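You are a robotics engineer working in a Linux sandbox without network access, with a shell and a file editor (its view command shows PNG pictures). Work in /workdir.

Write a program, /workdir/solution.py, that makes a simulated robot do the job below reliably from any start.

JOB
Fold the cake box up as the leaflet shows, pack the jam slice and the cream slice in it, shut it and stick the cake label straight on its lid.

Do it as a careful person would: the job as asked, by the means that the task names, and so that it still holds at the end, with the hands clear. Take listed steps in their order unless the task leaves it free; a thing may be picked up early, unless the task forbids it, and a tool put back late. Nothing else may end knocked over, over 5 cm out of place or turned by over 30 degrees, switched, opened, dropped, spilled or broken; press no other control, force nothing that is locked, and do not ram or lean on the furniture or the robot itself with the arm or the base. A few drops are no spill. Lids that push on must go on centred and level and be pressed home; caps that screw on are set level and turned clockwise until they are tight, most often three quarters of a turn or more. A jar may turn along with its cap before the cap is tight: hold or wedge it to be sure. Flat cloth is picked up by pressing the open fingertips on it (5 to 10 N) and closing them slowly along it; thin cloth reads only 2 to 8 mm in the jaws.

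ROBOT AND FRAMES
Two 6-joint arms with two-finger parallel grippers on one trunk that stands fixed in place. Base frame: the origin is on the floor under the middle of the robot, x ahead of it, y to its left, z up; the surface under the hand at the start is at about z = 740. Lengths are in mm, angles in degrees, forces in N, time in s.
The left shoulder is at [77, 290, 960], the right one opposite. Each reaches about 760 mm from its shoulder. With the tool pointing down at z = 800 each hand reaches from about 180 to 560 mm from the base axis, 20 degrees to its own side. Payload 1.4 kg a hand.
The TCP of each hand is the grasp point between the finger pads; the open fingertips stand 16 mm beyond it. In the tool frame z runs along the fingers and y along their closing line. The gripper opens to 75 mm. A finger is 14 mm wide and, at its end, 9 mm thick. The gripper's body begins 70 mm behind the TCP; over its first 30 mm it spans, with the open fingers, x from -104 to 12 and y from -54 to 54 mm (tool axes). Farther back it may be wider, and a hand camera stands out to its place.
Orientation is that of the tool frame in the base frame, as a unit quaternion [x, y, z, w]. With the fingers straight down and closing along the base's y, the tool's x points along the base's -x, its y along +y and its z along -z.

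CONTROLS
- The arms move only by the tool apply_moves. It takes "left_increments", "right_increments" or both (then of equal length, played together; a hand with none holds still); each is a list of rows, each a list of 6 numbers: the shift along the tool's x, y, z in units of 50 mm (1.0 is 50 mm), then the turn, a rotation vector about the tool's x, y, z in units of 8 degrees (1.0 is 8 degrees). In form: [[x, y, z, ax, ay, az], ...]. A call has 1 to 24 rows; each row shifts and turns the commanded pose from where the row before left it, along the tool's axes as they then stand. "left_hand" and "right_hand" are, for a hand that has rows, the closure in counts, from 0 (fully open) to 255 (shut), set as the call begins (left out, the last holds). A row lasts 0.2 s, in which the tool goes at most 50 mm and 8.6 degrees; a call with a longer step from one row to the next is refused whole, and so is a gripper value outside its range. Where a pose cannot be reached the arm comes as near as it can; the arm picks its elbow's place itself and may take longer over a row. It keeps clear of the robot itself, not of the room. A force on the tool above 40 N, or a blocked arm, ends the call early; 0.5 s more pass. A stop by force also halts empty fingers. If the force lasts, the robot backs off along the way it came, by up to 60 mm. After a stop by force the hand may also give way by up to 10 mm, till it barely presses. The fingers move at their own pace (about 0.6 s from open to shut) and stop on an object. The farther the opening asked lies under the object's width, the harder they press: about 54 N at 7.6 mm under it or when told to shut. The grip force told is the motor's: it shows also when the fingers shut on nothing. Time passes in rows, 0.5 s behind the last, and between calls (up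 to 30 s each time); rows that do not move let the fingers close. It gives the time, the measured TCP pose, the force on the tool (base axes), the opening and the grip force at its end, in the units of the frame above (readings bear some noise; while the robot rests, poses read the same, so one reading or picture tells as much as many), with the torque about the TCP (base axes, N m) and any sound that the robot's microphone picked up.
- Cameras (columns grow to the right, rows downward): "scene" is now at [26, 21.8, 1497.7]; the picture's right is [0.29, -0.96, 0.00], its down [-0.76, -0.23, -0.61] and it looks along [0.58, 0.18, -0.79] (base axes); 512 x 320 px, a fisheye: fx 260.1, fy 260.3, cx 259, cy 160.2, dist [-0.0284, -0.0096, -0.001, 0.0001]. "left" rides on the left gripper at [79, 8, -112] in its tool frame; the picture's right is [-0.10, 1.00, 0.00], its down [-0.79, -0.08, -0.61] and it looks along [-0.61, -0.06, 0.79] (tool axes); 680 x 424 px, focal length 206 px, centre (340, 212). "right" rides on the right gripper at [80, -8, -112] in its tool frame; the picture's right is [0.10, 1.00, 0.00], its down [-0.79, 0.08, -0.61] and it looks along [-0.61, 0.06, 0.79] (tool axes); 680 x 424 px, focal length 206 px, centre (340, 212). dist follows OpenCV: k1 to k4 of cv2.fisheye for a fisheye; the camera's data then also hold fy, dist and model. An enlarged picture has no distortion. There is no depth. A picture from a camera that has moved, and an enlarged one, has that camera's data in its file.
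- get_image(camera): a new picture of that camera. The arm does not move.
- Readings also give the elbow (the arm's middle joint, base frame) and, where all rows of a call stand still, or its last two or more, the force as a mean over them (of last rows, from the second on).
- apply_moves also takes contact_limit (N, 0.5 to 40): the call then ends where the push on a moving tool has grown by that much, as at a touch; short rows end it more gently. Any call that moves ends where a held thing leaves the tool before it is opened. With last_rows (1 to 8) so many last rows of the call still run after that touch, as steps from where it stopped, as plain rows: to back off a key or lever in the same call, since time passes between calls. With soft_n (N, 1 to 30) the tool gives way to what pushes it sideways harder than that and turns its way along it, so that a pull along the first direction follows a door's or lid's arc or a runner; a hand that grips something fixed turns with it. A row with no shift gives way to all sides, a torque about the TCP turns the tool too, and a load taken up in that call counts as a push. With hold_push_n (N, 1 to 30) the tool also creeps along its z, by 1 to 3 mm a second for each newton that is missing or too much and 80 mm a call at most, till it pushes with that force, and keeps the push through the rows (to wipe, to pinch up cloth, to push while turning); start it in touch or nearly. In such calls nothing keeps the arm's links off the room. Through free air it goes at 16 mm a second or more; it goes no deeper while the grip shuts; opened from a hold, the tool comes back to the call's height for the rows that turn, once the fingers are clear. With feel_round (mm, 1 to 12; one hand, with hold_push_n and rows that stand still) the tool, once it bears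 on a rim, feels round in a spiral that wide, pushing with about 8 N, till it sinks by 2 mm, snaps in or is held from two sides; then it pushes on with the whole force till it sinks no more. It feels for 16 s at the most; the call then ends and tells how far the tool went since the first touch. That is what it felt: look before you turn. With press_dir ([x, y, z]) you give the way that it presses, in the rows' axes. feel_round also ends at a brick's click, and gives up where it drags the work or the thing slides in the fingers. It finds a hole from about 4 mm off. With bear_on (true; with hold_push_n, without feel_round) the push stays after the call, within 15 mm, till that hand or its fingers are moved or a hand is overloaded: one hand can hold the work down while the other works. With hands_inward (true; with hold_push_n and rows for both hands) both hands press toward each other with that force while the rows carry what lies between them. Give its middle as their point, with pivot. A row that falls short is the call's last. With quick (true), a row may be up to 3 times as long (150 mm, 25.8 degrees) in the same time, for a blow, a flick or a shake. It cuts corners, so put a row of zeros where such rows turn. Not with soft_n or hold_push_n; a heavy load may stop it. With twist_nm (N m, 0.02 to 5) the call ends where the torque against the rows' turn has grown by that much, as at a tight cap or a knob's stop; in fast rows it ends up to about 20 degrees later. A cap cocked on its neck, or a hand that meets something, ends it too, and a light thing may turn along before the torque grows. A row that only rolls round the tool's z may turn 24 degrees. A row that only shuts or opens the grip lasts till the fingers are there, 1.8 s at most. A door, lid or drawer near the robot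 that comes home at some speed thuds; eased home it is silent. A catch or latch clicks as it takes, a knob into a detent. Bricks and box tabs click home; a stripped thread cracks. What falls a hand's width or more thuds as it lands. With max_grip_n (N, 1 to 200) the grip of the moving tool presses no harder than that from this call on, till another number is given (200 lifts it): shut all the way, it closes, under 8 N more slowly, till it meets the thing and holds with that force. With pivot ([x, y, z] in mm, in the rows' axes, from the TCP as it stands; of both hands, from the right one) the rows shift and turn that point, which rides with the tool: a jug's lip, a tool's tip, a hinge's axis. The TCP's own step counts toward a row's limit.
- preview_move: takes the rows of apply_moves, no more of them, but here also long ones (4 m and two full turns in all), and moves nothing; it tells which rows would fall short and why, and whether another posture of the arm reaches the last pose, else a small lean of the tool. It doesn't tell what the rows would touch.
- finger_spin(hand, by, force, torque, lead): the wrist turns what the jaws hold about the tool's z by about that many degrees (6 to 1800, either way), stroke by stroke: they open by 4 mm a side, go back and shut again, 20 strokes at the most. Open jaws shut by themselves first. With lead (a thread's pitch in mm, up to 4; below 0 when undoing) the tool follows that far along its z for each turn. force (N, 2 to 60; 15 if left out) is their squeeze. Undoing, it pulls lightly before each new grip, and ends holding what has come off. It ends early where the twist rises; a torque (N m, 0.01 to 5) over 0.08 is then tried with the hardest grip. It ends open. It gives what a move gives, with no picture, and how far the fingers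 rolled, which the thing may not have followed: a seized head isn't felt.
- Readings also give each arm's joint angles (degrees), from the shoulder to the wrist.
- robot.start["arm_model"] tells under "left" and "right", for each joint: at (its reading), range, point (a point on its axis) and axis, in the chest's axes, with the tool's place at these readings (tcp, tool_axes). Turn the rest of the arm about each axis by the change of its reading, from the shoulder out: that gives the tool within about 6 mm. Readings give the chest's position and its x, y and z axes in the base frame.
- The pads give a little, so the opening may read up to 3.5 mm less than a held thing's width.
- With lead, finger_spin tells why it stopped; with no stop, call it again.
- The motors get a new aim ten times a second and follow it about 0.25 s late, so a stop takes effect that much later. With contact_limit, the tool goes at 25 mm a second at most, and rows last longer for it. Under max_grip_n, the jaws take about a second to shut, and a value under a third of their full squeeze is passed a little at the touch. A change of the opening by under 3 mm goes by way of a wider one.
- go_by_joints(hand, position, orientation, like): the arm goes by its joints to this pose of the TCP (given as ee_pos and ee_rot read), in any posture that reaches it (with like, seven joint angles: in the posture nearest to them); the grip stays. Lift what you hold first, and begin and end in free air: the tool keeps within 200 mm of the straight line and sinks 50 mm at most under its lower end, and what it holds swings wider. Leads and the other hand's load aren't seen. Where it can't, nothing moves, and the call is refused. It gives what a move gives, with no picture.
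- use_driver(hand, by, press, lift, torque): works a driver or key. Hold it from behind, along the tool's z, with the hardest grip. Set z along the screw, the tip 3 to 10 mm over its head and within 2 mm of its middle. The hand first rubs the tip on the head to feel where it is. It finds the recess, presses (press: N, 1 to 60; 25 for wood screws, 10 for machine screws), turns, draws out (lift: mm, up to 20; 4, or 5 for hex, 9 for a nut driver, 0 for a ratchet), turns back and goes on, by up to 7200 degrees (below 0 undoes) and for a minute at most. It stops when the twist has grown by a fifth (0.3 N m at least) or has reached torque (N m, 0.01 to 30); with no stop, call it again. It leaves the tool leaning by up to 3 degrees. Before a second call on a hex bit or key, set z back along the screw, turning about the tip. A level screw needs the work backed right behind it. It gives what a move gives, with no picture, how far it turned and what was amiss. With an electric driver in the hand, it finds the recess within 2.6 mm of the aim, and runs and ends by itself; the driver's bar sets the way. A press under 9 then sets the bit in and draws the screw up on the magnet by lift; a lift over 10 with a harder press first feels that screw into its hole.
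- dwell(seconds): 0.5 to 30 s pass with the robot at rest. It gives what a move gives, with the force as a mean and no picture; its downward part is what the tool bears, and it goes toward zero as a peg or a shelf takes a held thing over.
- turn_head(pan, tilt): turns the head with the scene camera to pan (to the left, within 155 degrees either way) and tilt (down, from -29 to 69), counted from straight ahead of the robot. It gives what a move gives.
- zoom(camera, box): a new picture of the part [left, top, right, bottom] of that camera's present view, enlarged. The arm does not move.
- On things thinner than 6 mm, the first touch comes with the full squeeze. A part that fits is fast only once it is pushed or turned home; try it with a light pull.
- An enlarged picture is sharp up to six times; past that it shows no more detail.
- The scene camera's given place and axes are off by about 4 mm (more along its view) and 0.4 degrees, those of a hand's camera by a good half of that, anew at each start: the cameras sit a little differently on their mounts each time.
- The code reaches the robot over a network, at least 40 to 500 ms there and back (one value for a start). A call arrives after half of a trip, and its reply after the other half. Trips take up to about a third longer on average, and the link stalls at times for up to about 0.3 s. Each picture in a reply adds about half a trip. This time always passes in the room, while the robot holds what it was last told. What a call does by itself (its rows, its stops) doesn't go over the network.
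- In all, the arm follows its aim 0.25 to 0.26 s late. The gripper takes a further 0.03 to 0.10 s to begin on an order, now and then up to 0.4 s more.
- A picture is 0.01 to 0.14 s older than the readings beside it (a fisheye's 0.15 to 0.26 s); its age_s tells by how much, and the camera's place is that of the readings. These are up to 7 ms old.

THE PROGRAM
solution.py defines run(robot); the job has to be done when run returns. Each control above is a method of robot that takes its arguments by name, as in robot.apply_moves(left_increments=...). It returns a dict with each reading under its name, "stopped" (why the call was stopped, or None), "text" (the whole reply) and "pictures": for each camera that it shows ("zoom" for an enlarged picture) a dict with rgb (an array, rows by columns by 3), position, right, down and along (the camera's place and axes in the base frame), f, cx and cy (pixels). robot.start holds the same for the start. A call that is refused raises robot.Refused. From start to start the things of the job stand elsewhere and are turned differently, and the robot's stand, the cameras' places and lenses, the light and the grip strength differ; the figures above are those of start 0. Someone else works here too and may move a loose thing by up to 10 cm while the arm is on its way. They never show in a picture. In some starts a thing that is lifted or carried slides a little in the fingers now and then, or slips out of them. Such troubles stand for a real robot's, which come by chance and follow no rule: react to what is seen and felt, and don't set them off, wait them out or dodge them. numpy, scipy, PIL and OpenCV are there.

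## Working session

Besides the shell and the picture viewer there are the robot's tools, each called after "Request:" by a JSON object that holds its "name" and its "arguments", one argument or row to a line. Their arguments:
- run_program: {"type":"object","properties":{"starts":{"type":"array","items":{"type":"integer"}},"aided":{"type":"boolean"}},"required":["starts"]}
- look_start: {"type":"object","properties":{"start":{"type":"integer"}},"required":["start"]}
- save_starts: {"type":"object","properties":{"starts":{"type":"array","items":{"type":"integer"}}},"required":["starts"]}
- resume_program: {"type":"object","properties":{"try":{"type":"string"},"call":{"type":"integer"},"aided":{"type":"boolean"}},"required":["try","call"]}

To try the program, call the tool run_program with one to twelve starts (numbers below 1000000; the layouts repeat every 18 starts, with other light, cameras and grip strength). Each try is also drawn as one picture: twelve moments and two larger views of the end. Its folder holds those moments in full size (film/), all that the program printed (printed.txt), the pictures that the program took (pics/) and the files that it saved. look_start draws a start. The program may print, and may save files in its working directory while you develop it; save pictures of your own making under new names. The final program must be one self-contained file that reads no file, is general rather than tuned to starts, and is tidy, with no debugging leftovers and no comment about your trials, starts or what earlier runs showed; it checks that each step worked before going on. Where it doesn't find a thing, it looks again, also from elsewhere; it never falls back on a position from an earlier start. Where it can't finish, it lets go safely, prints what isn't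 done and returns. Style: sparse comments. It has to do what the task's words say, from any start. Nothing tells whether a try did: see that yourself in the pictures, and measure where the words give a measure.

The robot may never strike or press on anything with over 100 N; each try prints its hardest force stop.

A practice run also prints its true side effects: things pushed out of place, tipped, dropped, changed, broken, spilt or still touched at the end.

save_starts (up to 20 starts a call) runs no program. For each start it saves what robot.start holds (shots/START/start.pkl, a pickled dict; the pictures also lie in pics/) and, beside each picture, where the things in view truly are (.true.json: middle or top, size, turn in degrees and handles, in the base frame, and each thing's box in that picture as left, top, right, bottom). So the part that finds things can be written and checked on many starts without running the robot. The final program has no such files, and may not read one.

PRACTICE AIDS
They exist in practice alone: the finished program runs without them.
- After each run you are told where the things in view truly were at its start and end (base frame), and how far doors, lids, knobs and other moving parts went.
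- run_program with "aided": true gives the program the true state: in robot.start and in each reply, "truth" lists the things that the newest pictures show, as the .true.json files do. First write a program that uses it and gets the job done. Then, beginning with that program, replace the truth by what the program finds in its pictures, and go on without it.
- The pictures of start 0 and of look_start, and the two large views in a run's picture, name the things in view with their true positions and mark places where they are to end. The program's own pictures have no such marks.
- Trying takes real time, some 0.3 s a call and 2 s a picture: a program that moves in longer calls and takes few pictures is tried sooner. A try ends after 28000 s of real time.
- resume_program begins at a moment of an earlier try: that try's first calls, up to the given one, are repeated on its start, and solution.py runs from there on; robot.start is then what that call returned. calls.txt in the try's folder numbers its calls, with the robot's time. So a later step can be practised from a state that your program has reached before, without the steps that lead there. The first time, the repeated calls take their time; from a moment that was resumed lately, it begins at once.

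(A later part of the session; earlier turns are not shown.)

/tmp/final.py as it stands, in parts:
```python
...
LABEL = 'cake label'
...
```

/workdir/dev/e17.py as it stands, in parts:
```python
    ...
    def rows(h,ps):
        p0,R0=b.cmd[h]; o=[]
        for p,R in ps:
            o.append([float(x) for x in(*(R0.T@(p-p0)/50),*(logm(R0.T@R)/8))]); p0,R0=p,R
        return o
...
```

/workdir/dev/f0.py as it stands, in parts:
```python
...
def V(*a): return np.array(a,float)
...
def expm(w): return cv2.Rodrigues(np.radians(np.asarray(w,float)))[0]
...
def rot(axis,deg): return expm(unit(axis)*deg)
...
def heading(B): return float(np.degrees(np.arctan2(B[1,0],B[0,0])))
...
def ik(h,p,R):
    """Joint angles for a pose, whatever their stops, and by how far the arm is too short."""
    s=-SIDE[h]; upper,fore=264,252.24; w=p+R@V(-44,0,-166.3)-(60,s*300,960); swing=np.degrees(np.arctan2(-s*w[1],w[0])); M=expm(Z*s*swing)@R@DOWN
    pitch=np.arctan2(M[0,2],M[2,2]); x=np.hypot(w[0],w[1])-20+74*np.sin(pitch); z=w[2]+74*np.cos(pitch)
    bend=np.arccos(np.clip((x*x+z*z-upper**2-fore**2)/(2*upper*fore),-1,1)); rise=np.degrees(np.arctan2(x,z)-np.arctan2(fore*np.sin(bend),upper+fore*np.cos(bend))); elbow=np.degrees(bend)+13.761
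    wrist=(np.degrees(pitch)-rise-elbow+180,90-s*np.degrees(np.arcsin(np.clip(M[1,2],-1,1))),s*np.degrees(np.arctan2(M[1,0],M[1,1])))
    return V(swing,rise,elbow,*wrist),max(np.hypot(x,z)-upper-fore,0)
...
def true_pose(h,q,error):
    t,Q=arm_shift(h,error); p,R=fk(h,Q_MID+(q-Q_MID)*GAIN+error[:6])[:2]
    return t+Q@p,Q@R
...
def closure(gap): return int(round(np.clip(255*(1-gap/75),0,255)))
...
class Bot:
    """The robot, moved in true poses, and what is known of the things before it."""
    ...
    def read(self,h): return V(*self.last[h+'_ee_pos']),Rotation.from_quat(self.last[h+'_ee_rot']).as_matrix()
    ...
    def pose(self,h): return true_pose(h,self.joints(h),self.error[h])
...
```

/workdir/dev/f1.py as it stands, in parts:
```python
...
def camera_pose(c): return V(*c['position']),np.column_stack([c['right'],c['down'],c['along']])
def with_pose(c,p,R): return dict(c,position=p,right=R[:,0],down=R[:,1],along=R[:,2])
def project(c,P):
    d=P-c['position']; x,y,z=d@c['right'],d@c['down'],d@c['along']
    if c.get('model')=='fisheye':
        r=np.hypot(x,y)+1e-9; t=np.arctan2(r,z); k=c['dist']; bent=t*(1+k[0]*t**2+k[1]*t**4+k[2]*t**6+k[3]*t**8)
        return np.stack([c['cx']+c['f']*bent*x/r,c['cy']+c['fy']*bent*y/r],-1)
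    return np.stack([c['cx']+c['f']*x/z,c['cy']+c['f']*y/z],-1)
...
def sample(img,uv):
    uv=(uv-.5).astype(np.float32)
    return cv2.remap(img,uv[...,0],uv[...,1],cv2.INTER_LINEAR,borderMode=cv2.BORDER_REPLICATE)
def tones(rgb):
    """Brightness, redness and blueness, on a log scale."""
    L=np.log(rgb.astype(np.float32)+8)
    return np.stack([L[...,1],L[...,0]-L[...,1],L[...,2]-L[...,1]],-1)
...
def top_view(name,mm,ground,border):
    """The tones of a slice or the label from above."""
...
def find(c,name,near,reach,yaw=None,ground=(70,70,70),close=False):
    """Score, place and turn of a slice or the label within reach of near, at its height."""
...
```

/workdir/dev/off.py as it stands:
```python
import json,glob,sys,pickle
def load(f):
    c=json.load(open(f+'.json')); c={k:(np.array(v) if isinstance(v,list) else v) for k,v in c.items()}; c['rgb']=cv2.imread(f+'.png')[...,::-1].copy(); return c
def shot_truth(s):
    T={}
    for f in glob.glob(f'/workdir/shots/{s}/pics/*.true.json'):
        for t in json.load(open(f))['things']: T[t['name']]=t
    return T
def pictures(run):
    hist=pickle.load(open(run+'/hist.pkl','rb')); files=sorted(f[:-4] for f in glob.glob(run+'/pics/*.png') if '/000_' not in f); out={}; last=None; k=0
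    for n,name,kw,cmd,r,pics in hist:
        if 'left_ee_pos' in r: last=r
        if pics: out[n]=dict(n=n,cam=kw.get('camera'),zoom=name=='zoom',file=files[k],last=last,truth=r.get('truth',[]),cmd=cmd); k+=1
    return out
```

View /workdir/pics/m.png

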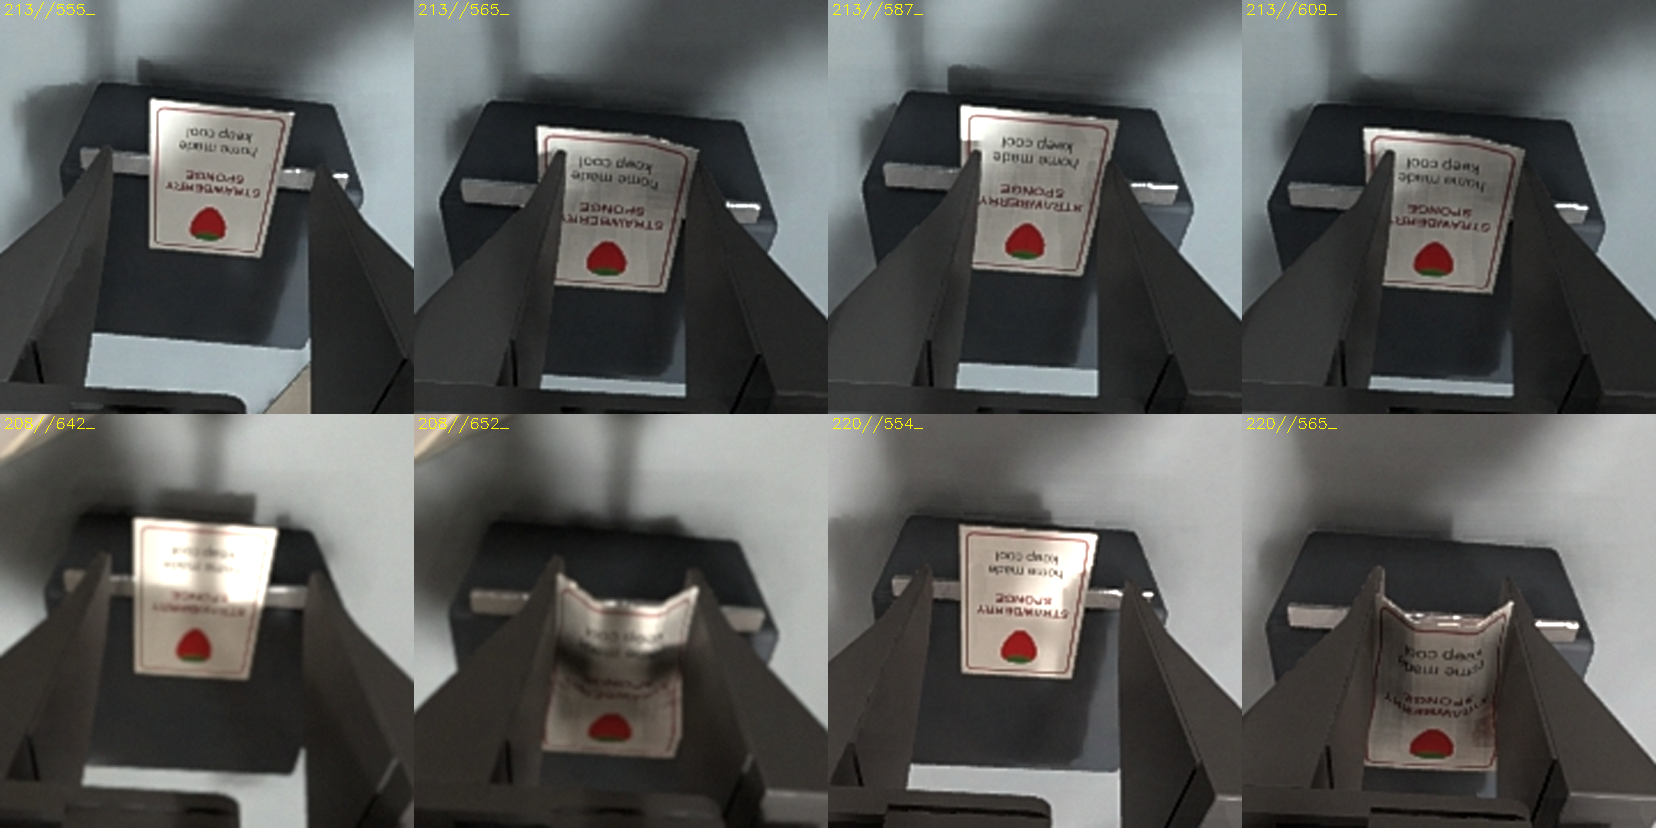

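```bash
cd /workdir; for f in runs/09[1-7]_start*/log.txt runs/08[5-9]_start*/log.txt; do [ -f $f ] && awk -v F=$(echo $f | cut -d/ -f2) '/== side_wall right/{on=1} /== ear left/{on=0} on&&/ tilt fw/{t=$0} on&&/ down fw/{print F, t, "##", $0; on=0}' $f; done | sed -E 's/[0-9]+ [0-9]+ (tilt|down) fw=[0-9?]+//g; s/\| [-0-9]+ [-0-9]+ [-0-9.]+//g; s/rfe=//g; s/rbe=//g' | cut -c1-170 | tail -48; grep -l "force on the tool passed" runs/0[89]*/log.txt | wc -l; ls runs/0[89]*/log.txt | wc -l; grep -n "def close_look" -A8 dev/f1.py
```

```text
091_start108  bw=61 91 92 row=85 rwt=74 riw=0  1 [91 -2 42] [-1 -2 -1] ##  bw=65 89 88 row=88 rwt=74 riw=73   [92 -5  3] [-1 -1 -8]
091_start110  bw=71 92 92 row=88 rwt=73 riw=4   [88 -4 43] [ 3 -1 -4] ##  bw=71 92 90 row=89 rwt=82 riw=60   [ 85 -10   3] [ 2  0 -9]
091_start111  bw=64 91 91 row=86 rwt=75 riw=2   [89 -5 40] [1 0 1] ##  bw=66 89 89 row=88 rwt=91 riw=58   [ 91 -12   3] [ -1   2 -10]
091_start113  bw=73 90 91 row=89 rwt=73 riw=2   [89 -2 41] [ 2 -3  1] ##  bw=72 93 90 row=89 rwt=78 riw=64   [86 -8  4] [ 5 -3 -9]
091_start114  bw=61 92 91 row=89 rwt=73 riw=3   [90 -5 44] [-1  5 -4] ##  bw=62 92 90 row=89 rwt=93 riw=48   [ 89 -10   3] [ -3   3 -10]
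091_start115  bw=64 93 93 row=88 rwt=74 riw=3   [88 -4 44] [ 2  1 -4] ##  bw=66 89 89 row=88 rwt=92 riw=53   [ 87 -10   4] [ -2   4 -10]
091_start119  bw=56 91 90 row=85 rwt=73 riw=4   [92 -4 42] [-1 -2 -3] ##  bw=59 89 89 row=88 rwt=91 riw=55   [ 90 -11   4] [ -3   4 -10]
091_start121  bw=63 91 91 row=84 rwt=73 riw=2  1 [92 -3 43] [-1 -1 -2] ##  bw=66 89 88 row=87 rwt=72 riw=72   [90 -7  3] [ 0 -1 -9]
091_start122  bw=60 90 91 row=84 rwt=78 riw=2   [92 -7 40] [-1  2 -1] ##  bw=62 126 105 row=93 rwt=35 riw=83   [84 -1 36] [ -9   9 -24]
091_start125  bw=56 90 91 row=85 rwt=73 riw=4   [94 -5 41] [-3  1 -4] ##  bw=60 89 89 row=88 rwt=92 riw=55   [ 93 -11   3] [ -2   1 -10]
091_start134  bw=65 91 90 row=84 rwt=75 riw=3   [93 -4 41] [-1 -4 -3] ##  bw=66 89 88 row=88 rwt=79 riw=68   [92 -9  2] [ 1 -1 -8]
091_start135  bw=72 89 92 row=89 rwt=74 riw=2   [89 -3 42] [ 2  1 -1] ##  bw=71 92 90 row=89 rwt=80 riw=61   [87 -9  2] [ 2  0 -8]
097_start208  bw=63 92 92 row=86 rwt=71 riw=6  1 [93 -4 43] [-1  1 -4] ##  bw=66 89 88 row=88 rwt=86 riw=63   [94 -9  5] [ -2   1 -10]
097_start209  bw=58 90 91 row=85 rwt=78 riw=0   [91 -4 43] [ 0 -3 -5] ##  bw=60 89 89 row=88 rwt=93 riw=49   [87 -8  3] [ 1 -1 -9]
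097_start212  bw=63 92 91 row=86 rwt=77 riw=1   [92 -5 42] [-1  0 -3] ##  bw=65 89 88 row=88 rwt=78 riw=69   [92 -6  3] [-3  3 -8]
097_start213  bw=63 92 92 row=86 rwt=73 riw=4   [92 -6 43] [ 0  2 -5] ##  bw=65 89 89 row=88 rwt=91 riw=58   [ 93 -12   4] [ -2   3 -11]
097_start214  bw=64 90 92 row=85 rwt=70 riw=6   [91 -5 40] [1 0 0] ##  bw=65 89 89 row=88 rwt=92 riw=52   [88 -8  4] [ 1  0 -9]
097_start215  bw=59 89 92 row=85 rwt=75 riw=3   [92 -6 40] [-1  3 -2] ##  bw=62 89 89 row=89 rwt=93 riw=56   [ 91 -11   2] [ -3   4 -10]
097_start216  bw=68 89 92 row=84 rwt=76 riw=0   [93 -2 39] [ 0 -4  2] ##  bw=69 91 89 row=88 rwt=87 riw=58   [91 -6  4] [-1 -2 -9]
097_start217  bw=68 89 92 row=87 rwt=74 riw=2   [90 -2 42] [ 1 -3  0] ##  bw=68 90 89 row=88 rwt=88 riw=58   [89 -9  4] [  1  -1 -10]
097_start220  bw=57 90 91 row=82 rwt=79 riw=1   [95 -5 38] [-2  0  0] ##  bw=60 89 89 row=88 rwt=93 riw=54   [92 -9  3] [-7  5 -9]
097_start221  bw=73 89 91 row=83 rwt=74 riw=0   [93 -4 40] [-1  0  0] ##  bw=73 92 91 row=84 rwt=-3 riw=101  1 [84 -3  3] [ 0 -1 -8]
097_start222  bw=61 92 91 row=88 rwt=79 riw=3   [90 -6 42] [-1  5 -2] ##  bw=63 89 89 row=88 rwt=93 riw=49   [91 -9  4] [ -4   4 -10]
097_start3  bw=69 90 91 row=84 rwt=74 riw=3   [90 -7 39] [1 2 0] ##  bw=69 91 89 row=88 rwt=88 riw=58   [ 88 -12   3] [ -1   4 -10]
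087_start0  bw=66 90 92 row=86 rwt=74 riw=4   [92 -3 42] [ 0  0 -2] ##  bw=67 89 89 row=88 rwt=90 riw=56   [93 -8  4] [ -3   1 -10]
087_start1  bw=62 90 91 row=84 rwt=74 riw=3  1 [93 -2 43] [-2 -3 -2] ##  bw=66 89 89 row=88 rwt=81 riw=72   [94 -9  3] [ 0 -2 -9]
087_start11  bw=58 91 92 row=83 rwt=71 riw=4   [93 -3 42] [-2 -1 -3] ##  bw=61 89 89 row=88 rwt=92 riw=55   [91 -9  4] [ -2   1 -10]
087_start12  bw=57 90 90 row=86 rwt=74 riw=3   [93 -4 42] [-2  0 -4] ##  bw=60 89 89 row=88 rwt=92 riw=51   [ 90 -10   3] [ -1   2 -10]
087_start13  bw=58 90 91 row=84 rwt=74 riw=1   [93 -3 42] [-1  2 -1] ##  bw=61 89 89 row=88 rwt=92 riw=52   [ 89 -10   4] [ -5   6 -10]
087_start14  bw=61 91 91 row=85 rwt=76 riw=3   [93 -6 42] [-3  5 -3] ##  bw=63 89 88 row=88 rwt=77 riw=70   [92 -8  3] [-6  6 -8]
087_start2  bw=65 90 91 row=87 rwt=74 riw=5   [90 -4 41] [ 1  0 -1] ##  bw=66 89 89 row=88 rwt=92 riw=50   [88 -9  4] [  0   0 -10]
087_start3  bw=58 91 90 row=85 rwt=75 riw=2   [91 -5 42] [-1  1 -3] ##  bw=60 89 89 row=88 rwt=93 riw=52   [ 88 -10   4] [ -1   3 -10]
087_start4  bw=58 92 91 row=83 rwt=78 riw=3   [94 -4 40] [ 0 -4 -1] ##  bw=61 89 89 row=88 rwt=93 riw=53   [91 -9  3] [-1  0 -9]
087_start7  bw=57 89 91 row=85 rwt=71 riw=5   [91 -4 41] [0 1 0] ##  bw=60 89 89 row=88 rwt=92 riw=52   [88 -9  4] [ -3   3 -10]
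087_start8  bw=63 89 91 row=87 rwt=70 riw=6   [91 -5 41] [ 0  1 -1] ##  bw=64 89 89 row=88 rwt=91 riw=57   [ 93 -10   3] [ -3   2 -10]
087_start9  bw=64 92 91 row=88 rwt=73 riw=2  1 [92 -3 42] [-1 -6 -3] ##  bw=66 89 89 row=88 rwt=92 riw=53   [92 -9  1] [-1  0 -8]
089_start0  bw=65 90 91 row=86 rwt=74 riw=3   [92 -3 42] [-1 -2 -3] ##  bw=66 89 89 row=88 rwt=91 riw=52   [91 -8  3] [ 0  0 -9]
089_start10  bw=62 90 91 row=82 rwt=75 riw=2  1 [94 -5 41] [-2  1 -4] ##  bw=65 89 88 row=88 rwt=75 riw=73   [92 -8  4] [ -3   2 -10]
089_start11  bw=58 89 91 row=84 rwt=74 riw=0   [92 -2 42] [-1 -3 -1] ##  bw=62 89 89 row=88 rwt=92 riw=54   [90 -9  4] [ -3   3 -10]
089_start12  bw=57 90 90 row=86 rwt=74 riw=2   [91 -6 40] [ 0  0 -2] ##  bw=60 89 89 row=88 rwt=93 riw=51   [ 88 -11   3] [ -1   2 -10]
089_start15  bw=60 89 91 row=85 rwt=76 riw=1   [91 -4 42] [ 0 -2 -3] ##  bw=62 89 89 row=88 rwt=92 riw=55   [ 91 -11   4] [ -2   2 -10]
089_start16  bw=69 90 93 row=86 rwt=73 riw=4  1 [90 -4 42] [ 1 -3 -1] ##  bw=69 92 89 row=88 rwt=86 riw=60   [88 -9  4] [ 0  0 -9]
089_start17  bw=57 89 91 row=86 rwt=75 riw=3   [91 -5 40] [-1 -2 -1] ##  bw=61 89 89 row=88 rwt=93 riw=54   [ 90 -11   4] [ -1   2 -10]
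089_start2  bw=61 90 91 row=87 rwt=71 riw=6   [91 -3 41] [0 1 1] ##  bw=62 89 89 row=88 rwt=93 riw=49   [88 -9  4] [ -1   2 -10]
089_start3  bw=61 90 91 row=86 rwt=73 riw=1   [89 -4 41] [ 1 -1 -1] ##  bw=63 89 89 row=88 rwt=92 riw=56   [ 91 -10   4] [ -1   2 -10]
089_start5  bw=66 91 91 row=88 rwt=77 riw=0  1 [90 -5 40] [0 4 1] ##  bw=67 89 89 row=88 rwt=91 riw=55   [ 90 -11   3] [ -4   5 -10]
089_start6  bw=60 90 91 row=86 rwt=74 riw=3   [93 -3 41] [-1  0 -1] ##  bw=62 89 89 row=88 rwt=92 riw=55   [ 93 -11   4] [ -3   2 -11]
089_start7  bw=61 90 90 row=83 rwt=74 riw=4   [93 -3 43] [-2  1 -4] ##  bw=62 89 88 row=88 rwt=71 riw=81   [ 93 -11   4] [ -5   4 -11]
15
137
320:def close_look(b,h,name):
321-    """Where the hand's camera sees the thing under the fingers, unless it has been moved."""
322-    P,yaw=b.things[name]; score,Q,turn=find(b.hand_view(h)[0],name,P,25,yaw,close=name in SLICES); turn=(turn-yaw+90)%180-90
323-    note('  close',name,round(score,2),Q-P,round(turn,1))
324-    if score<.58 or norm(Q-P)>20 or abs(turn)>10: raise Upset(f'the {name} has been moved')
325-    return Q
```

```bash
cd /workdir; sed -n '/^def look/,$p' dev/f1.py | cut -c1-330
```

```text
def look(b,*away,least=.45):
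    """Measures the box; gives a function from its frame to the robot's, and its axes u and v."""
    def fit_at(O,B):
        sight=Sight(b,O+B@V(0,55,20)); best=sight.fit(O,B,b.prior)
        '# the outline may settle on the wrong one of two parallel edges'
        for v in(10,-10):
            if best[0]<.78 and (other:=sight.fit(O+B[:,1]*v,B,b.prior))[0]>best[0]+.1: best=other
        return (*best,sight)
    b.aside(*away)
    if not b.seen:
        best=fit_at(b.O,b.B)
        for turn,enough in((0,.5 if b.exits else .78),(90,.6),(-90,.6),(180,.6)):
            if best[0]<enough and not(turn and b.exits):
                _,O,yaw=find_box(b.scene(),b.O,170,{n:p[0] for n,p in b.prior.items()},heading(b.B)+turn+np.arange(-48,49,6.)); best=max(best,fit_at(O,rot(Z,yaw)),key=lambda f:f[0])
        dev_look(b,best)
        if best[0]<least: raise Upset('the box is not clear to see')
        _,b.O,b.B,b.A,b.sight=best; b.seen=True
    O,B=b.O,b.B
    return (lambda *p:O+B@V(*p)),*B.T[:2]
def confirm(b,*away,**least):
    """Checks that these hinges have been folded far enough."""
    look(b,*away)
    for hinge,angle in least.items():
        if b.A[hinge]<angle: raise Upset(f'hinge {hinge} stands at {b.A[hinge]:.0f} degrees')
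        b.prior[hinge]=(b.A[hinge],min(b.prior[hinge][1],6))
def moved(b):
    """Whether there is card where there was none at the last look."""
    now=Sight(b,b.sight.focus); before=cv2.dilate(np.maximum(b.sight.pink,b.sight.hidden),np.ones((11,11)))>.3
    stray=cv2.morphologyEx((now.card&~now.arms&~before).astype(np.uint8),cv2.MORPH_OPEN,np.ones((5,5))).sum()
    dev_stray(b,stray)
    return stray>450
def unmoved(b):
    if moved(b): raise Upset('the box has been moved')
def views_of(b,name):
    """Pictures to look for a thing in, with where to look and how far round."""
    h,near,reach=('right',V(440,-390,TABLE+75),190) if name==LABEL else('left',V(440,230,TABLE+27),260); b.stow(h)
    if name in b.things: yield b.scene(b.things[name][0],50),b.things[name][0],90
    yield b.scene(),near,reach
    for y in(near[1],near[1]/2):
        b.go(h,(V(340,y,980),DOWN),hold=1); c=b.hand_view(h)[0]; b.stow(h); yield c,near,reach
def locate(b,name):
    for c,near,reach in views_of(b,name):
        score,P,yaw=found=find(c,name,near,reach)
        if reach>90: score,P,yaw=max(find(b.scene(P,50),name,P,20),found,key=lambda f:f[0]-.2*(f is found))
        dev_found(b,name,score,P,yaw)
        if score>.6: b.things[name]=(P,yaw); return P,yaw
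    raise Upset(f'the {name} is not to be seen')
def close_look(b,h,name):
    """Where the hand's camera sees the thing under the fingers, unless it has been moved."""
    P,yaw=b.things[name]; score,Q,turn=find(b.hand_view(h)[0],name,P,25,yaw,close=name in SLICES); turn=(turn-yaw+90)%180-90
    note('  close',name,round(score,2),Q-P,round(turn,1))
    if score<.58 or norm(Q-P)>20 or abs(turn)>10: raise Upset(f'the {name} has been moved')
    return Q
```

```bash
cd /workdir; ls -t dev/*.py | head -12; cat dev/e65.py | cut -c1-260; cat x.sh; sed -n '/== side_wall right/,/== ear left/p' runs/091_start122/log.txt | cut -c1-200 | head -40
```

```text
dev/f2.py
dev/f1.py
dev/lk3.py
dev/lk2.py
dev/lk.py
dev/fv.py
dev/ls.py
dev/e65.py
dev/e64.py
dev/f3_093.py
dev/f2_093.py
dev/f1_093.py
def lab(b,h='right'):
    t=truth().get(LABEL)
    if not t: return None
    p,R=b.pose(h); return [*np.round((world(t['centre'])-p-R[:,2]*16)@R).astype(int).tolist(),t['tilt'],t['centre'][2],t['yaw']]
def shot(b):
    b.hand_view('right'); return lab(b)
def pick(b,h,kind):
    off={'B':26.5}.get(kind,24.5); first={'D':6.5}.get(kind,4)
    P,yaw=b.things[LABEL]; along=rot(Z,yaw)[:,1]; R=frame(-Z,-along); P=P-along*off
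    b.go(h,tip(P+Z*25,R),gap=62,max_grip_n=200); b.settle(h,2); s,Q,turn=find(b.hand_view(h)[0],LABEL,b.things[LABEL][0],25,yaw)
    if s<.5: return None
    if not hasattr(b,'home'): b.home=Q; b.yaw=turn
    at=((Q-b.home)@rot(Z,b.yaw))[1]; b.things[LABEL]=(Q,turn); along=rot(Z,turn)[:,1]; R=frame(-Z,-along); P=Q-along*(off+max(at-1,0))
    b.go(h,tip(P+Z*12,R),8,tip(P+Z*5,R)); b.settle(h,2)
    def depth(): return P[2]-b.at(h)[2]
    for k in range(5):
        if depth()<first-.8: b.nudge(h,-Z*min(first-depth(),6)-along*2*(k>2),4)
    d0=depth(); b.grip(h,52)
    if kind=='C':
        for gap in(48,44.5,41.4): b.nudge(h,-Z*2.3,.8,gap=gap,max_grip_n=6)
    elif kind=='D': b.nudge(h,-Z*4,.6,gap=38.5,max_grip_n=6,hold=1)
    else: b.nudge(h,-Z*7,1,gap=38.5,max_grip_n=6,hold=1)
    for _ in range(3):
        if depth()<8.5 or b.gap(h)>45: b.nudge(h,-Z*2-along*1.5,1.2,hold=1)
    d=depth(); b.grip(h,38.3,rows=2); b.go(h,8,tip(P+Z*8,R),20,tip(P+Z*20,R),hold=1); x=shot(b); n=D.n
    Rh=frame(-Z,-rot(Z,b.yaw)[:,1]); P=b.home+Rh@R.T@(P-Q)+along*getattr(b,'fix',0); R=Rh; b.go(h,8,tip(P+Z*1,R),hold=1)
    for g in(43,46.5,50,58): b.grip(h,g,rows=2)
    b.fix=np.clip(getattr(b,'fix',0)-.4*at,-5,5); b.go(h,10,tip(P+Z*25,R)); print('T',kind,n,round(at,1),round(d0,1),round(d,1),*(x or['?'])); return True
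def run(robot):
    b=Bot(robot); calibrate(b); P,yaw=locate(b,LABEL); h='right'; k0=int(abs(robot.start['left_ee_pos'][0])*10); b.go(h,tip(P+Z*70,frame(-Z,-rot(Z,yaw)[:,1])))
    for n in range(72):
        if not pick(b,h,'ABCD'[(n+k0)%4]): print('LOST',D.n,lab(b)); return
#!/bin/bash
cd /workdir; (cat dev/f0.py dev/f1.py dev/f2.py dev/f3.py dev/$1.py; echo PEEK=False; cat dev/dbg.py) > solution.py; python3 -m py_compile solution.py
== side_wall right
272 526 pull fw=87 bw=58? rfe=90 rbe=91 row=53 rwt=50 riw=-1 | 393 49 -90.0  [112 -10  67] [-8  8  2]
278 534 free fw=87 bw=58? rfe=90 rbe=91 row=22 rwt=78 riw=2 | 393 49 -90.0  [147  -5  10] [-2  2 -2]
279 538 75 fw=87 bw=60 rfe=90 rbe=91 row=84 rwt=78 riw=2 | 394 50 -90.0  [90  0 44] [-9  8  1]
280 540 tilt fw=87 bw=60 rfe=90 rbe=91 row=84 rwt=78 riw=2 | 394 50 -90.0  [92 -7 40] [-1  2 -1]
282 546 down fw=86 bw=62 rfe=126 rbe=105 row=93 rwt=35 riw=83 | 394 50 -90.0  [84 -1 36] [ -9   9 -24]
  [283] ['stopped in row 6 (right hand): the held thing left the tool; the commanded pose is now the measured one']
284 549 28 fw=87 bw=62 rfe=89 rbe=89 row=88 rwt=78 riw=80 | 393 51 -90.0  [88 -3  4] [-2  2 -3]
285 551 18 fw=87 bw=62 rfe=92 rbe=90 row=90 rwt=83 riw=85 | 393 52 -90.0  [85 -3  5] [ 0  1 -3]
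291 LOOK q0.94 [0.2 0.3] -0.0  tf46+7 rlw101+12 rwt83+6 riw85-7
296 570 ear held fw=86 bw=62? rfe=91 rbe=91 row=90 rwt=67 riw=100 | 393 52 -89.0 1 [-113   54   23] [ 0 -1 -1]
297 573 upright fw=86 bw=62? rfe=90 rbe=90 row=89 rwt=77 riw=91 | 391 53 -89.0 1 [-115   44   23] [  0 -11  -9]
298 575 eased fw=86 bw=62? rfe=90 rbe=90 row=89 rwt=77 riw=91 | 390 53 -89.0 1 [-114   46   23] [ 1  4 -4]
298 575 18 fw=86 bw=62? rfe=90 rbe=90 row=89 rwt=77 riw=91 | 390 53 -89.0 1 [87 -3  6] [-1  2 -3]
299 577 11 fw=86 bw=62? rfe=89 rbe=89 row=90 rwt=73 riw=105 | 390 54 -89.0  [88 -4  4] [-2  2 -3]
301 581 pinch fw=86 bw=62? rfe=89 rbe=89 row=90 rwt=74 riw=106 | 390 54 -90.0  [87 -3 14] [-2  3  0]
  [302] ['heard: click']
302 584 slide fw=86 bw=62? rfe=89 rbe=89 row=90 rwt=89 riw=91 | 390 54 -89.0  [85 -4  9] [ -3   4 -12]
306 590 side fw=86? bw=62? rfe=89 rbe=89 row=89 rwt=89 riw=90 | 390 54 -89.0  [95 -3 90] [-7  7  2]
312 LOOK q0.95 [0.2 0.6] -0.1  bw62+25 l-65-4 rlw101+13 rwt89+5
== ear left b
```

```bash
cd /workdir; cat dev/cl0.py | cut -c1-300; grep -n "^def find(" -B32 -A24 dev/f1.py | cut -c1-300
```

```text
import re,sys,glob,os
src=open('/workdir/dev/f0.py').read()+open('/workdir/dev/f1.py').read(); exec(src); exec(open('/workdir/dev/off.py').read())
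np.set_printoptions(precision=1,suppress=True,linewidth=200)
out=[]
for run in sorted(glob.glob('/workdir/runs/0[789]?_start*')):
    if not os.path.exists(run+'/marks.pkl'): continue
    try: marks,error,M=pickle.load(open(run+'/marks.pkl','rb'))
    except Exception as e: continue
    if not M.get('d') or 'mount' not in M or len(error['left'])!=9: continue
    O0,Q,Ot=M['d']
    try: P=pictures(run)
    except Exception: continue
    for n,p in P.items():
        h=p['cam']
        if h!='left' or n<30 or p['zoom'] or abs(p['last']['left_finger_gap']-68)>2: continue
        b=Bot.__new__(Bot); b.last=p['last']; b.cmd=p['cmd']; b.error=error; a,A=b.pose(h); t=a+A[:,2]*16
        if abs(t[2]-TABLE-52)>8: continue
        c=load(p['file']); tp,tR=b.read(h); cp,R=camera_pose(c); at,axes=tR.T@(cp-tp),tR.T@R; m=M['mount'][h]
        c=with_pose(c,a+A@(at+axes@m[:3]),A@axes@expm(m[3:]))
        T=[(norm((O0+Q@(V(*x['centre'])-Ot)-t)[:2]),x) for x in p['truth'] if x['name'] in SLICES]
        if not T: continue
        d,x=min(T,key=lambda e:e[0]); true=O0+Q@(V(*x['centre'])-Ot); true[2]=TABLE+27
        out.append(dict(tag=run[-14:].split('/')[-1]+':%d'%n,c=c,name=x['name'],aim=V(*t[:2],TABLE+27),true=true,yaw=x['yaw']+heading(Q),hand=heading(A@DOWN),d=d))
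pickle.dump(out,open('/tmp/close.pkl','wb')); print(len(out),sum(o['d']>12 for o in out))
68-def tones(rgb):
69-    """Brightness, redness and blueness, on a log scale."""
70-    L=np.log(rgb.astype(np.float32)+8)
71-    return np.stack([L[...,1],L[...,0]-L[...,1],L[...,2]-L[...,1]],-1)
72-def plan_view(c,centre,z,half,mm):
73-    """The picture's tones laid on the level z: columns along x, rows along y."""
74-    g=np.arange(-half,half+mm/2,mm); P=np.stack(np.broadcast_arrays(centre[0]+g,centre[1]+g[:,None],z),-1); blur=mm*c['f']/norm(V(*centre[:2],z)-c['position'])/2.5
75-    return tones(sample(cv2.GaussianBlur(c['rgb'],(0,0),max(blur,.3)),project(c,P)))*in_view(c,P)[...,None],P
76-def peak(s): return float(np.clip((s[0]-s[2])/min(2*(s[0]-2*s[1]+s[2]),-1e-9),-.5,.5))
77-def match(img,pattern,yaws,mm,floor):
78-    """Best score, offset from the image's middle, and turn of the pattern."""
79-    n=len(img); mid=(n-1)/2; found=[]
80-    '# a layer of fixed grain keeps bare places from scoring'
81-    grain=(np.indices((n,n)).sum(0)%2*2-1).astype(np.float32)*floor; pattern=np.dstack([pattern,np.zeros(pattern.shape[:2])]).astype(np.float32)
82-    for yaw in yaws:
83-        upright=cv2.warpAffine(img,cv2.getRotationMatrix2D((mid,mid),float(yaw),1),(n,n),borderMode=cv2.BORDER_REPLICATE)
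84-        S=cv2.matchTemplate(np.dstack([upright,grain]),pattern,cv2.TM_CCOEFF_NORMED); inner=S[1:-1,1:-1]; j,i=np.unravel_index(inner.argmax(),inner.shape); S=S[j:j+3,i:i+3]
85-        at=V(i+1+peak(S[1]),j+1+peak(S[:,1]))+(V(*pattern.shape[1::-1])-1)/2-mid
86-        found.append((float(S[1,1]),rot(Z,yaw)@V(*at*mm,0),float(yaw)))
87-    k=int(np.argmax([f[0] for f in found])); score,at,yaw=found[k]
88-    if 0<k<len(found)-1: yaw+=peak([f[0] for f in found[k-1:k+2]])*(yaws[1]-yaws[0])
89-    return score,at,yaw
90-def top_view(name,mm,ground,border):
91-    """The tones of a slice or the label from above."""
92-    fine=4; nx,ny=(int(size/mm) for size in((56,78) if name==LABEL else(68,40+2*border)))
93-    x,y=np.meshgrid(*[(np.arange(n*fine)+.5-n*fine/2)*mm/fine for n in(nx,ny)]); img=np.full((*x.shape,3),(228,220,205),np.uint8)
94-    if name=='jam slice': img[np.hypot(abs(abs(x)-10.5)-10.5,y)>7]=(165,22,35)
95-    elif name=='cream slice':
96-        for half,tall,colour in((14,33,(200,65,60)),(6.5,23,(222,165,150))): img[(np.hypot((abs(x)-16)/half,np.maximum(y+16,0)/tall)<1)&(y>-16)]=colour
97-    else: img[(abs(x)<17)&(y<7)&(y>-25)]=(195,180,170); img[np.hypot(x/7,(y-20)/8)<1]=(185,45,40)
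98-    img[(abs(x)>24)|(abs(y)>35) if name==LABEL else abs(y)>20.5]=ground
99-    return tones(cv2.GaussianBlur(cv2.resize(img,(nx,ny),interpolation=cv2.INTER_AREA),(0,0),.7))
100:def find(c,name,near,reach,yaw=None,ground=(70,70,70),close=False):
101-    """Score, place and turn of a slice or the label within reach of near, at its height."""
102-    def layers(T):
103-        '# close to, glare and the shadow of the hand spoil the brightness'
104-        return np.clip(T[...,1:2],-.2,.6) if close else T[...,:2].copy()
105-    yaws=np.arange(-180,0 if name=='jam slice' else 180,10.) if yaw is None else yaw+np.arange(-30,31,10.)
106-    for mm,half in((2.5,reach),(1.,8)):
107-        view=plan_view(c,near,near[2],half+50,mm)[0]; pattern=top_view(name,mm,ground,7 if close else 0)
108-        score,at,yaw=match(layers(view),layers(pattern),yaws,mm,.05 if close else .2); near=near+at; yaws=yaw+np.arange(-8,9,2.)
109-    return score,near,yaw
110-def silhouette(A,eye,mm):
111-    """The box with the hinge angles A as it covers the table, seen from eye (box frame)."""
112-    n=int(256/mm)*2+1; img=np.zeros((n,n),np.uint8)
113-    for P in corners(A):
114-        P=eye+(P-eye)*(eye[2]/(eye[2]-P[:,2:])); cv2.fillPoly(img,[np.round((P[:,:2]/mm+n//2)*16).astype(np.int32)],255,cv2.LINE_AA,4)
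115-    return img.astype(np.float32)/255
116-def find_box(c,near,reach,A,yaws):
117-    """Score, rough place and turn of the box, from its pink outline."""
118-    mm=5; level=np.percentile(plan_view(c,(480,0),TABLE,250,10)[0][...,1],20); red=plan_view(c,near,TABLE,reach+260,mm)[0][...,1]-level
119-    shape=silhouette(A,(c['position']-near)@rot(Z,np.mean(yaws)),mm); score,at,yaw=match(np.clip(np.minimum(red-.12,.9-red)/.15,0,1),shape,yaws,mm,.05)
120-    return score,near+at,yaw
121-def step_at(profile,width): return int(np.convolve(profile,np.r_[np.ones(width),-np.ones(width)],'valid').argmax())+width
122-def find_table(c,O,B):
123-    """The table's front edge, the leaflet's foot and the wall on the left."""
124-    mm=4; view,P=plan_view(c,(500,200),TABLE,520,mm); x,y=P[0,:,0],P[:,0,1]; flat=np.pad(silhouette({},V(0,0,1e3),mm),30); on_blank=((P-O)@B)[...,:2]/mm+len(flat)/2
```

```bash
cd /workdir; cat > dev/lz.py <<'E'
import re,sys,glob,os
src=open('/workdir/dev/f0.py').read()+open('/workdir/dev/f1.py').read(); exec(src); exec(open('/workdir/dev/off.py').read())
np.set_printoptions(precision=1,suppress=True,linewidth=200)
from scipy.optimize import minimize
def fine(c,P,yaw):
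    mm=.5; pat=top_view(LABEL,mm,(70,70,70),0); ny,nx=pat.shape[:2]; x,y=np.meshgrid((np.arange(nx)-(nx-1)/2)*mm,(np.arange(ny)-(ny-1)/2)*mm); G=np.stack([x,y,0*x],-1)
    T=tones(cv2.GaussianBlur(c['rgb'],(0,0),.6)); a=pat[...,:2]-pat[...,:2].mean((0,1))
    def cost(k):
        v=sample(T,project(c,P+k[:3]+G@rot(Z,yaw+k[3]).T))[...,:2]; v=v-v.mean((0,1)); return -(a*v).sum()/np.sqrt((a*a).sum()*(v*v).sum())
    r=minimize(cost,np.zeros(4),method='Nelder-Mead',options=dict(initial_simplex=np.vstack([np.zeros(4),np.eye(4)*2]),xatol=.05,fatol=1e-4)); return r.x,-r.fun
for run in sorted(glob.glob('/workdir/runs/09[017]_start*')+glob.glob('/workdir/runs/089_start*')):
    marks,error,M=pickle.load(open(run+'/marks.pkl','rb')); O0,Q,Ot=M['d']; P=pictures(run); log=open(run+'/log.txt').read(); held=re.findall(r'sunk (\S+)\n(?:.*\n)*?  held (\S+)',log); k=0
    for n,p in P.items():
        h=p['cam']
        if h!='right' or n<300 or p['zoom'] or abs(p['last']['right_finger_gap']-62)>1.5: continue
        T=[x for x in p['truth'] if x['name']==LABEL]
        if not T or T[0]['centre'][2]<812: continue
        b=Bot.__new__(Bot); b.last=p['last']; b.cmd=p['cmd']; b.error=error; a,A=b.pose(h); t=a+A[:,2]*16
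        c=load(p['file']); tp,tR=b.read(h); cp,R=camera_pose(c); at,axes=tR.T@(cp-tp),tR.T@R; m=M['mount'][h]
        c=with_pose(c,a+A@(at+axes@m[:3]),A@axes@expm(m[3:])); true=O0+Q@(V(*T[0]['centre'])-Ot); yaw=T[0]['yaw']+heading(Q); true[2]=815
        s,F,y=find(c,LABEL,true,25,yaw); x,q=fine(c,F,y); B=rot(Z,yaw)
        print(run[14:],n,T[0]['centre'][:2],'flat',((F-true)@B)[:2],'free',(F+x[:3]-true)@B,round(q,2),held[k] if k<len(held) else ''); k+=1
E
python3 dev/lz.py
```

```text
089_start0 509 [473.0, -425.0] flat [-1.6 -1.4] free [-1.2 -4.3  4.2] 0.8 ('6.5', '27.0')
089_start10 524 [336.0, -307.0] flat [-0.2  2.8] free [-0.1  1.9  1.6] 0.78 ('5.4', '20.0')
089_start11 527 [452.0, -402.0] flat [0.5 1.4] free [ 0.6 -0.5  2.7] 0.9 ('4.4', '22.0')
089_start12 499 [346.0, -393.0] flat [-0.2  2.7] free [-0.1  0.5  3.1] 0.89 ('4.6', '17.0')
089_start15 509 [537.0, -475.0] flat [-0.8  3.8] free [-0.7  0.4  4.6] 0.89 ('7.0', '21.0')
089_start16 492 [378.0, -337.0] flat [ 0.8 -1.2] free [ 0.9 -2.   1.1] 0.87 ('4.4', '-6.0')
089_start16 516 [378.0, -337.0] flat [ 1.6 -2.6] free [ 1.6 -3.   0.6] 0.86 ('4.5', '19.0')
089_start17 520 [427.0, -468.0] flat [0.8 3. ] free [ 1.  -0.3  4.9] 0.91 ('5.8', '15.0')
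089_start2 500 [436.0, -386.0] flat [-1.8  0. ] free [-1.6 -1.6  2.3] 0.89 ('4.4', '28.0')
089_start3 521 [468.0, -371.0] flat [2.1 0.4] free [ 2.3 -1.6  3.1] 0.84 ('5.5', '26.0')
089_start5 499 [353.0, -340.0] flat [-1.9  1. ] free [-1.7 -0.4  1.9] 0.84 ('4.0', '17.0')
089_start6 520 [480.0, -500.0] flat [0.4 6.1] free [0.5 3.  4.6] 0.89 ('5.6', '17.0')
089_start7 514 [322.0, -426.0] flat [ 0.3 -1.4] free [ 0.3 -2.2  1.4] 0.9 ('4.3', '19.0')
090_start100 507 [336.0, -307.0] flat [0.1 2.1] free [ 0.3 -0.   3.4] 0.82 ('4.6', '19.0')
090_start102 501 [346.0, -393.0] flat [-0.5  1.4] free [-0.3 -0.2  2.4] 0.88 ('4.4', '25.0')
090_start103 516 [414.0, -450.0] flat [-0.2  0.7] free [-0.1 -2.   4.1] 0.89 ('5.5', '27.0')
090_start104 504 [553.0, -289.0] flat [-1.  2.] free [-0.7 -1.1  4.6] 0.81 ('1.1', '19.0')
090_start105 499 [537.0, -475.0] flat [-1.8  2.5] free [-1.8 -0.1  3.5] 0.87 ('3.6', '18.0')
090_start106 502 [378.0, -337.0] flat [ 0.6 -3. ] free [ 0.6 -4.6  2.5] 0.8 ('6.4', '-4.0')
090_start106 526 [378.0, -337.0] flat [ 0.4 -3. ] free [ 0.6 -5.1  3.3] 0.8 ('6.0', '30.0')
090_start109 488 [497.0, -486.0] flat [-1.8 -4.1] free [-1.8 -6.1  3.3] 0.85 ('7.0', '17.0')
090_start112 496 [502.0, -325.0] flat [0.6 4. ] free [0.5 2.8 1.7] 0.84 ('5.8', '28.0')
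090_start116 505 [471.0, -385.0] flat [1.3 3.5] free [1.4 1.  3.9] 0.9 ('5.1', '20.0')
090_start117 499 [411.0, -347.0] flat [-1.1  0.4] free [-0.9 -1.3  2.7] 0.81 ('4.2', '28.0')
091_start108 504 [473.0, -425.0] flat [-0.8 -1.1] free [-0.4 -4.6  4.9] 0.84 ('6.2', '17.0')
091_start110 514 [436.0, -386.0] flat [-0.5  1. ] free [-0.2 -1.4  3.5] 0.9 ('4.1', '16.0')
091_start111 509 [468.0, -371.0] flat [ 1.1 -0.2] free [ 1.1 -2.2  3. ] 0.89 ('6.5', '17.0')
091_start113 507 [353.0, -340.0] flat [-1.5  1.6] free [-1.3  0.   2.4] 0.79 ('4.1', '18.0')
091_start114 516 [480.0, -500.0] flat [0.  5.7] free [0.1 3.3 3.7] 0.87 ('5.7', '19.0')
091_start115 511 [322.0, -426.0] flat [-0.4 -0.2] free [-0.4 -1.5  1.9] 0.9 ('4.7', '20.0')
091_start119 511 [452.0, -402.0] flat [-0.   1.5] free [ 0.1 -0.   2.2] 0.91 ('4.1', '16.0')
091_start121 497 [414.0, -450.0] flat [-0.5 -0.1] free [-0.3 -2.4  3.7] 0.85 ('6.1', '31.0')
091_start122 511 [554.0, -288.0] flat [0.  0.7] free [ 0.3 -2.2  4.1] 0.86 ('4.8', '21.0')
091_start125 512 [427.0, -468.0] flat [-0.6  2. ] free [-0.5 -0.9  4.2] 0.9 ('5.4', '20.0')
091_start134 539 [471.0, -385.0] flat [1.1 3.4] free [1.1 0.7 3.8] 0.9 ('5.5', '28.0')
091_start135 503 [411.0, -347.0] flat [-0.4  1.4] free [-0.2 -0.4  3. ] 0.8 ('5.5', '20.0')
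097_start208 592 [336.0, -307.0] flat [0.5 2.5] free [0.7 0.3 3.5] 0.8 ('4.2', '21.0')
097_start209 636 [452.0, -402.0] flat [1.2 0.6] free [ 1.3 -1.3  2.8] 0.9 ('4.3', '22.0')
097_start212 599 [554.0, -288.0] flat [0.3 1.1] free [ 0.4 -1.8  4. ] 0.87 ('4.5', '19.0')
097_start213 505 [537.0, -475.0] flat [-1.8  4.1] free [-1.7  2.   2.9] 0.89 ('3.2', '-8.0')
097_start213 525 [537.0, -475.0] flat [-1.4  3.6] free [-1.3  0.9  3.7] 0.89 ('3.5', '-18.0')
097_start213 547 [537.0, -475.0] flat [-1.6  3.7] free [-1.6  1.3  3.2] 0.89 ('5.6', '-7.0')
097_start215 585 [427.0, -468.0] flat [-0.3  2. ] free [-0.2 -0.7  4.2] 0.89 ('6.2', '18.0')
097_start220 505 [502.0, -325.0] flat [0.6 4.4] free [0.7 3.6 1.2] 0.87 ('6.5', '26.0')
097_start3 514 [468.0, -371.0] flat [ 0.6 -0.1] free [ 0.8 -1.8  2.5] 0.83 ('5.2', '26.0')
```

```bash
cd /workdir; cat > dev/ly.py <<'E'
import re,sys,glob,os
src=open('/workdir/dev/f0.py').read()+open('/workdir/dev/f1.py').read(); exec(src); exec(open('/workdir/dev/off.py').read())
np.set_printoptions(precision=1,suppress=True,linewidth=200)
h='right'; rows=[]
for run in sorted(glob.glob('/workdir/runs/09[0157]_start*')+glob.glob('/workdir/runs/089_start*')):
    marks,error,M=pickle.load(open(run+'/marks.pkl','rb')); H=pickle.load(open(run+'/hist.pkl','rb')); log=open(run+'/log.txt').read()
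    def at(i):
        b=Bot.__new__(Bot); b.last=H[i][4]; b.cmd=H[i][3]; b.error=error; a,A=b.pose(h); return a+A[:,2]*16,A
    for i,(n,name,kw,cmd,r,p) in enumerate(H):
        if name=='apply_moves' and kw.get('right_hand')==closure(52) and len(kw['right_increments'])==1 and 'left_increments' not in kw:
            j=max(k for k in range(i) if H[k][1]=='get_image')
            if H[i+1][2].get('right_hand')!=closure(38.5) or len(H[i+1][2]['right_increments'])>10: continue
            tp,tR=true_pose(h,ik(h,*H[j+1][3][h])[0],error[h]); aim=tp+tR[:,2]*16
            k=next(k for k in range(i,len(H)) if H[k][1]=='get_image')
            if '095' in run:
                m=re.search(r'T (\w) %d (.*)'%H[k][0],log)
                if not m or m[1]!='A': continue
                res=m[2].split(); ok=res[5] if len(res)>5 else '?'
            else:
                t=[x for x in H[k][4].get('truth',[]) if x['name']==LABEL]; ok=str(int((at(k)[0][2]-t[0]['centre'][2]))) if t else '?'
            d=[(at(q)[0]-aim)@tR for q in(i-1,i,i+1)]
            rows.append((run[14:],n,d,ok))
import collections
for run,n,d,ok in rows:
    if '095' not in run or ok=='?' or int(ok)>-8: print(run,n,d[0],d[1],d[2],ok)
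g=[d for run,n,d,ok in rows if ok!='?' and int(ok)<=-8]; print(len(g),np.mean(g,0),np.std(g,0),np.max(np.abs(g),0))
E
python3 dev/ly.py
```

```text
Traceback (most recent call last):
  File "/workdir/dev/ly.py", line 20, in <module>
    t=[x for x in H[k][4].get('truth',[]) if x['name']==LABEL]; ok=str(int((at(k)[0][2]-t[0]['centre'][2]))) if t else '?'
                                                                            ~~^^^
  File "/workdir/dev/ly.py", line 8, in at
    b=Bot.__new__(Bot); b.last=H[i][4]; b.cmd=H[i][3]; b.error=error; a,A=b.pose(h); return a+A[:,2]*16,A
                                                                          ~~~~~~^^^
  File "<string>", line 91, in pose
  File "<string>", line 89, in joints
  File "<string>", line 86, in read
KeyError: 'right_ee_pos'
```

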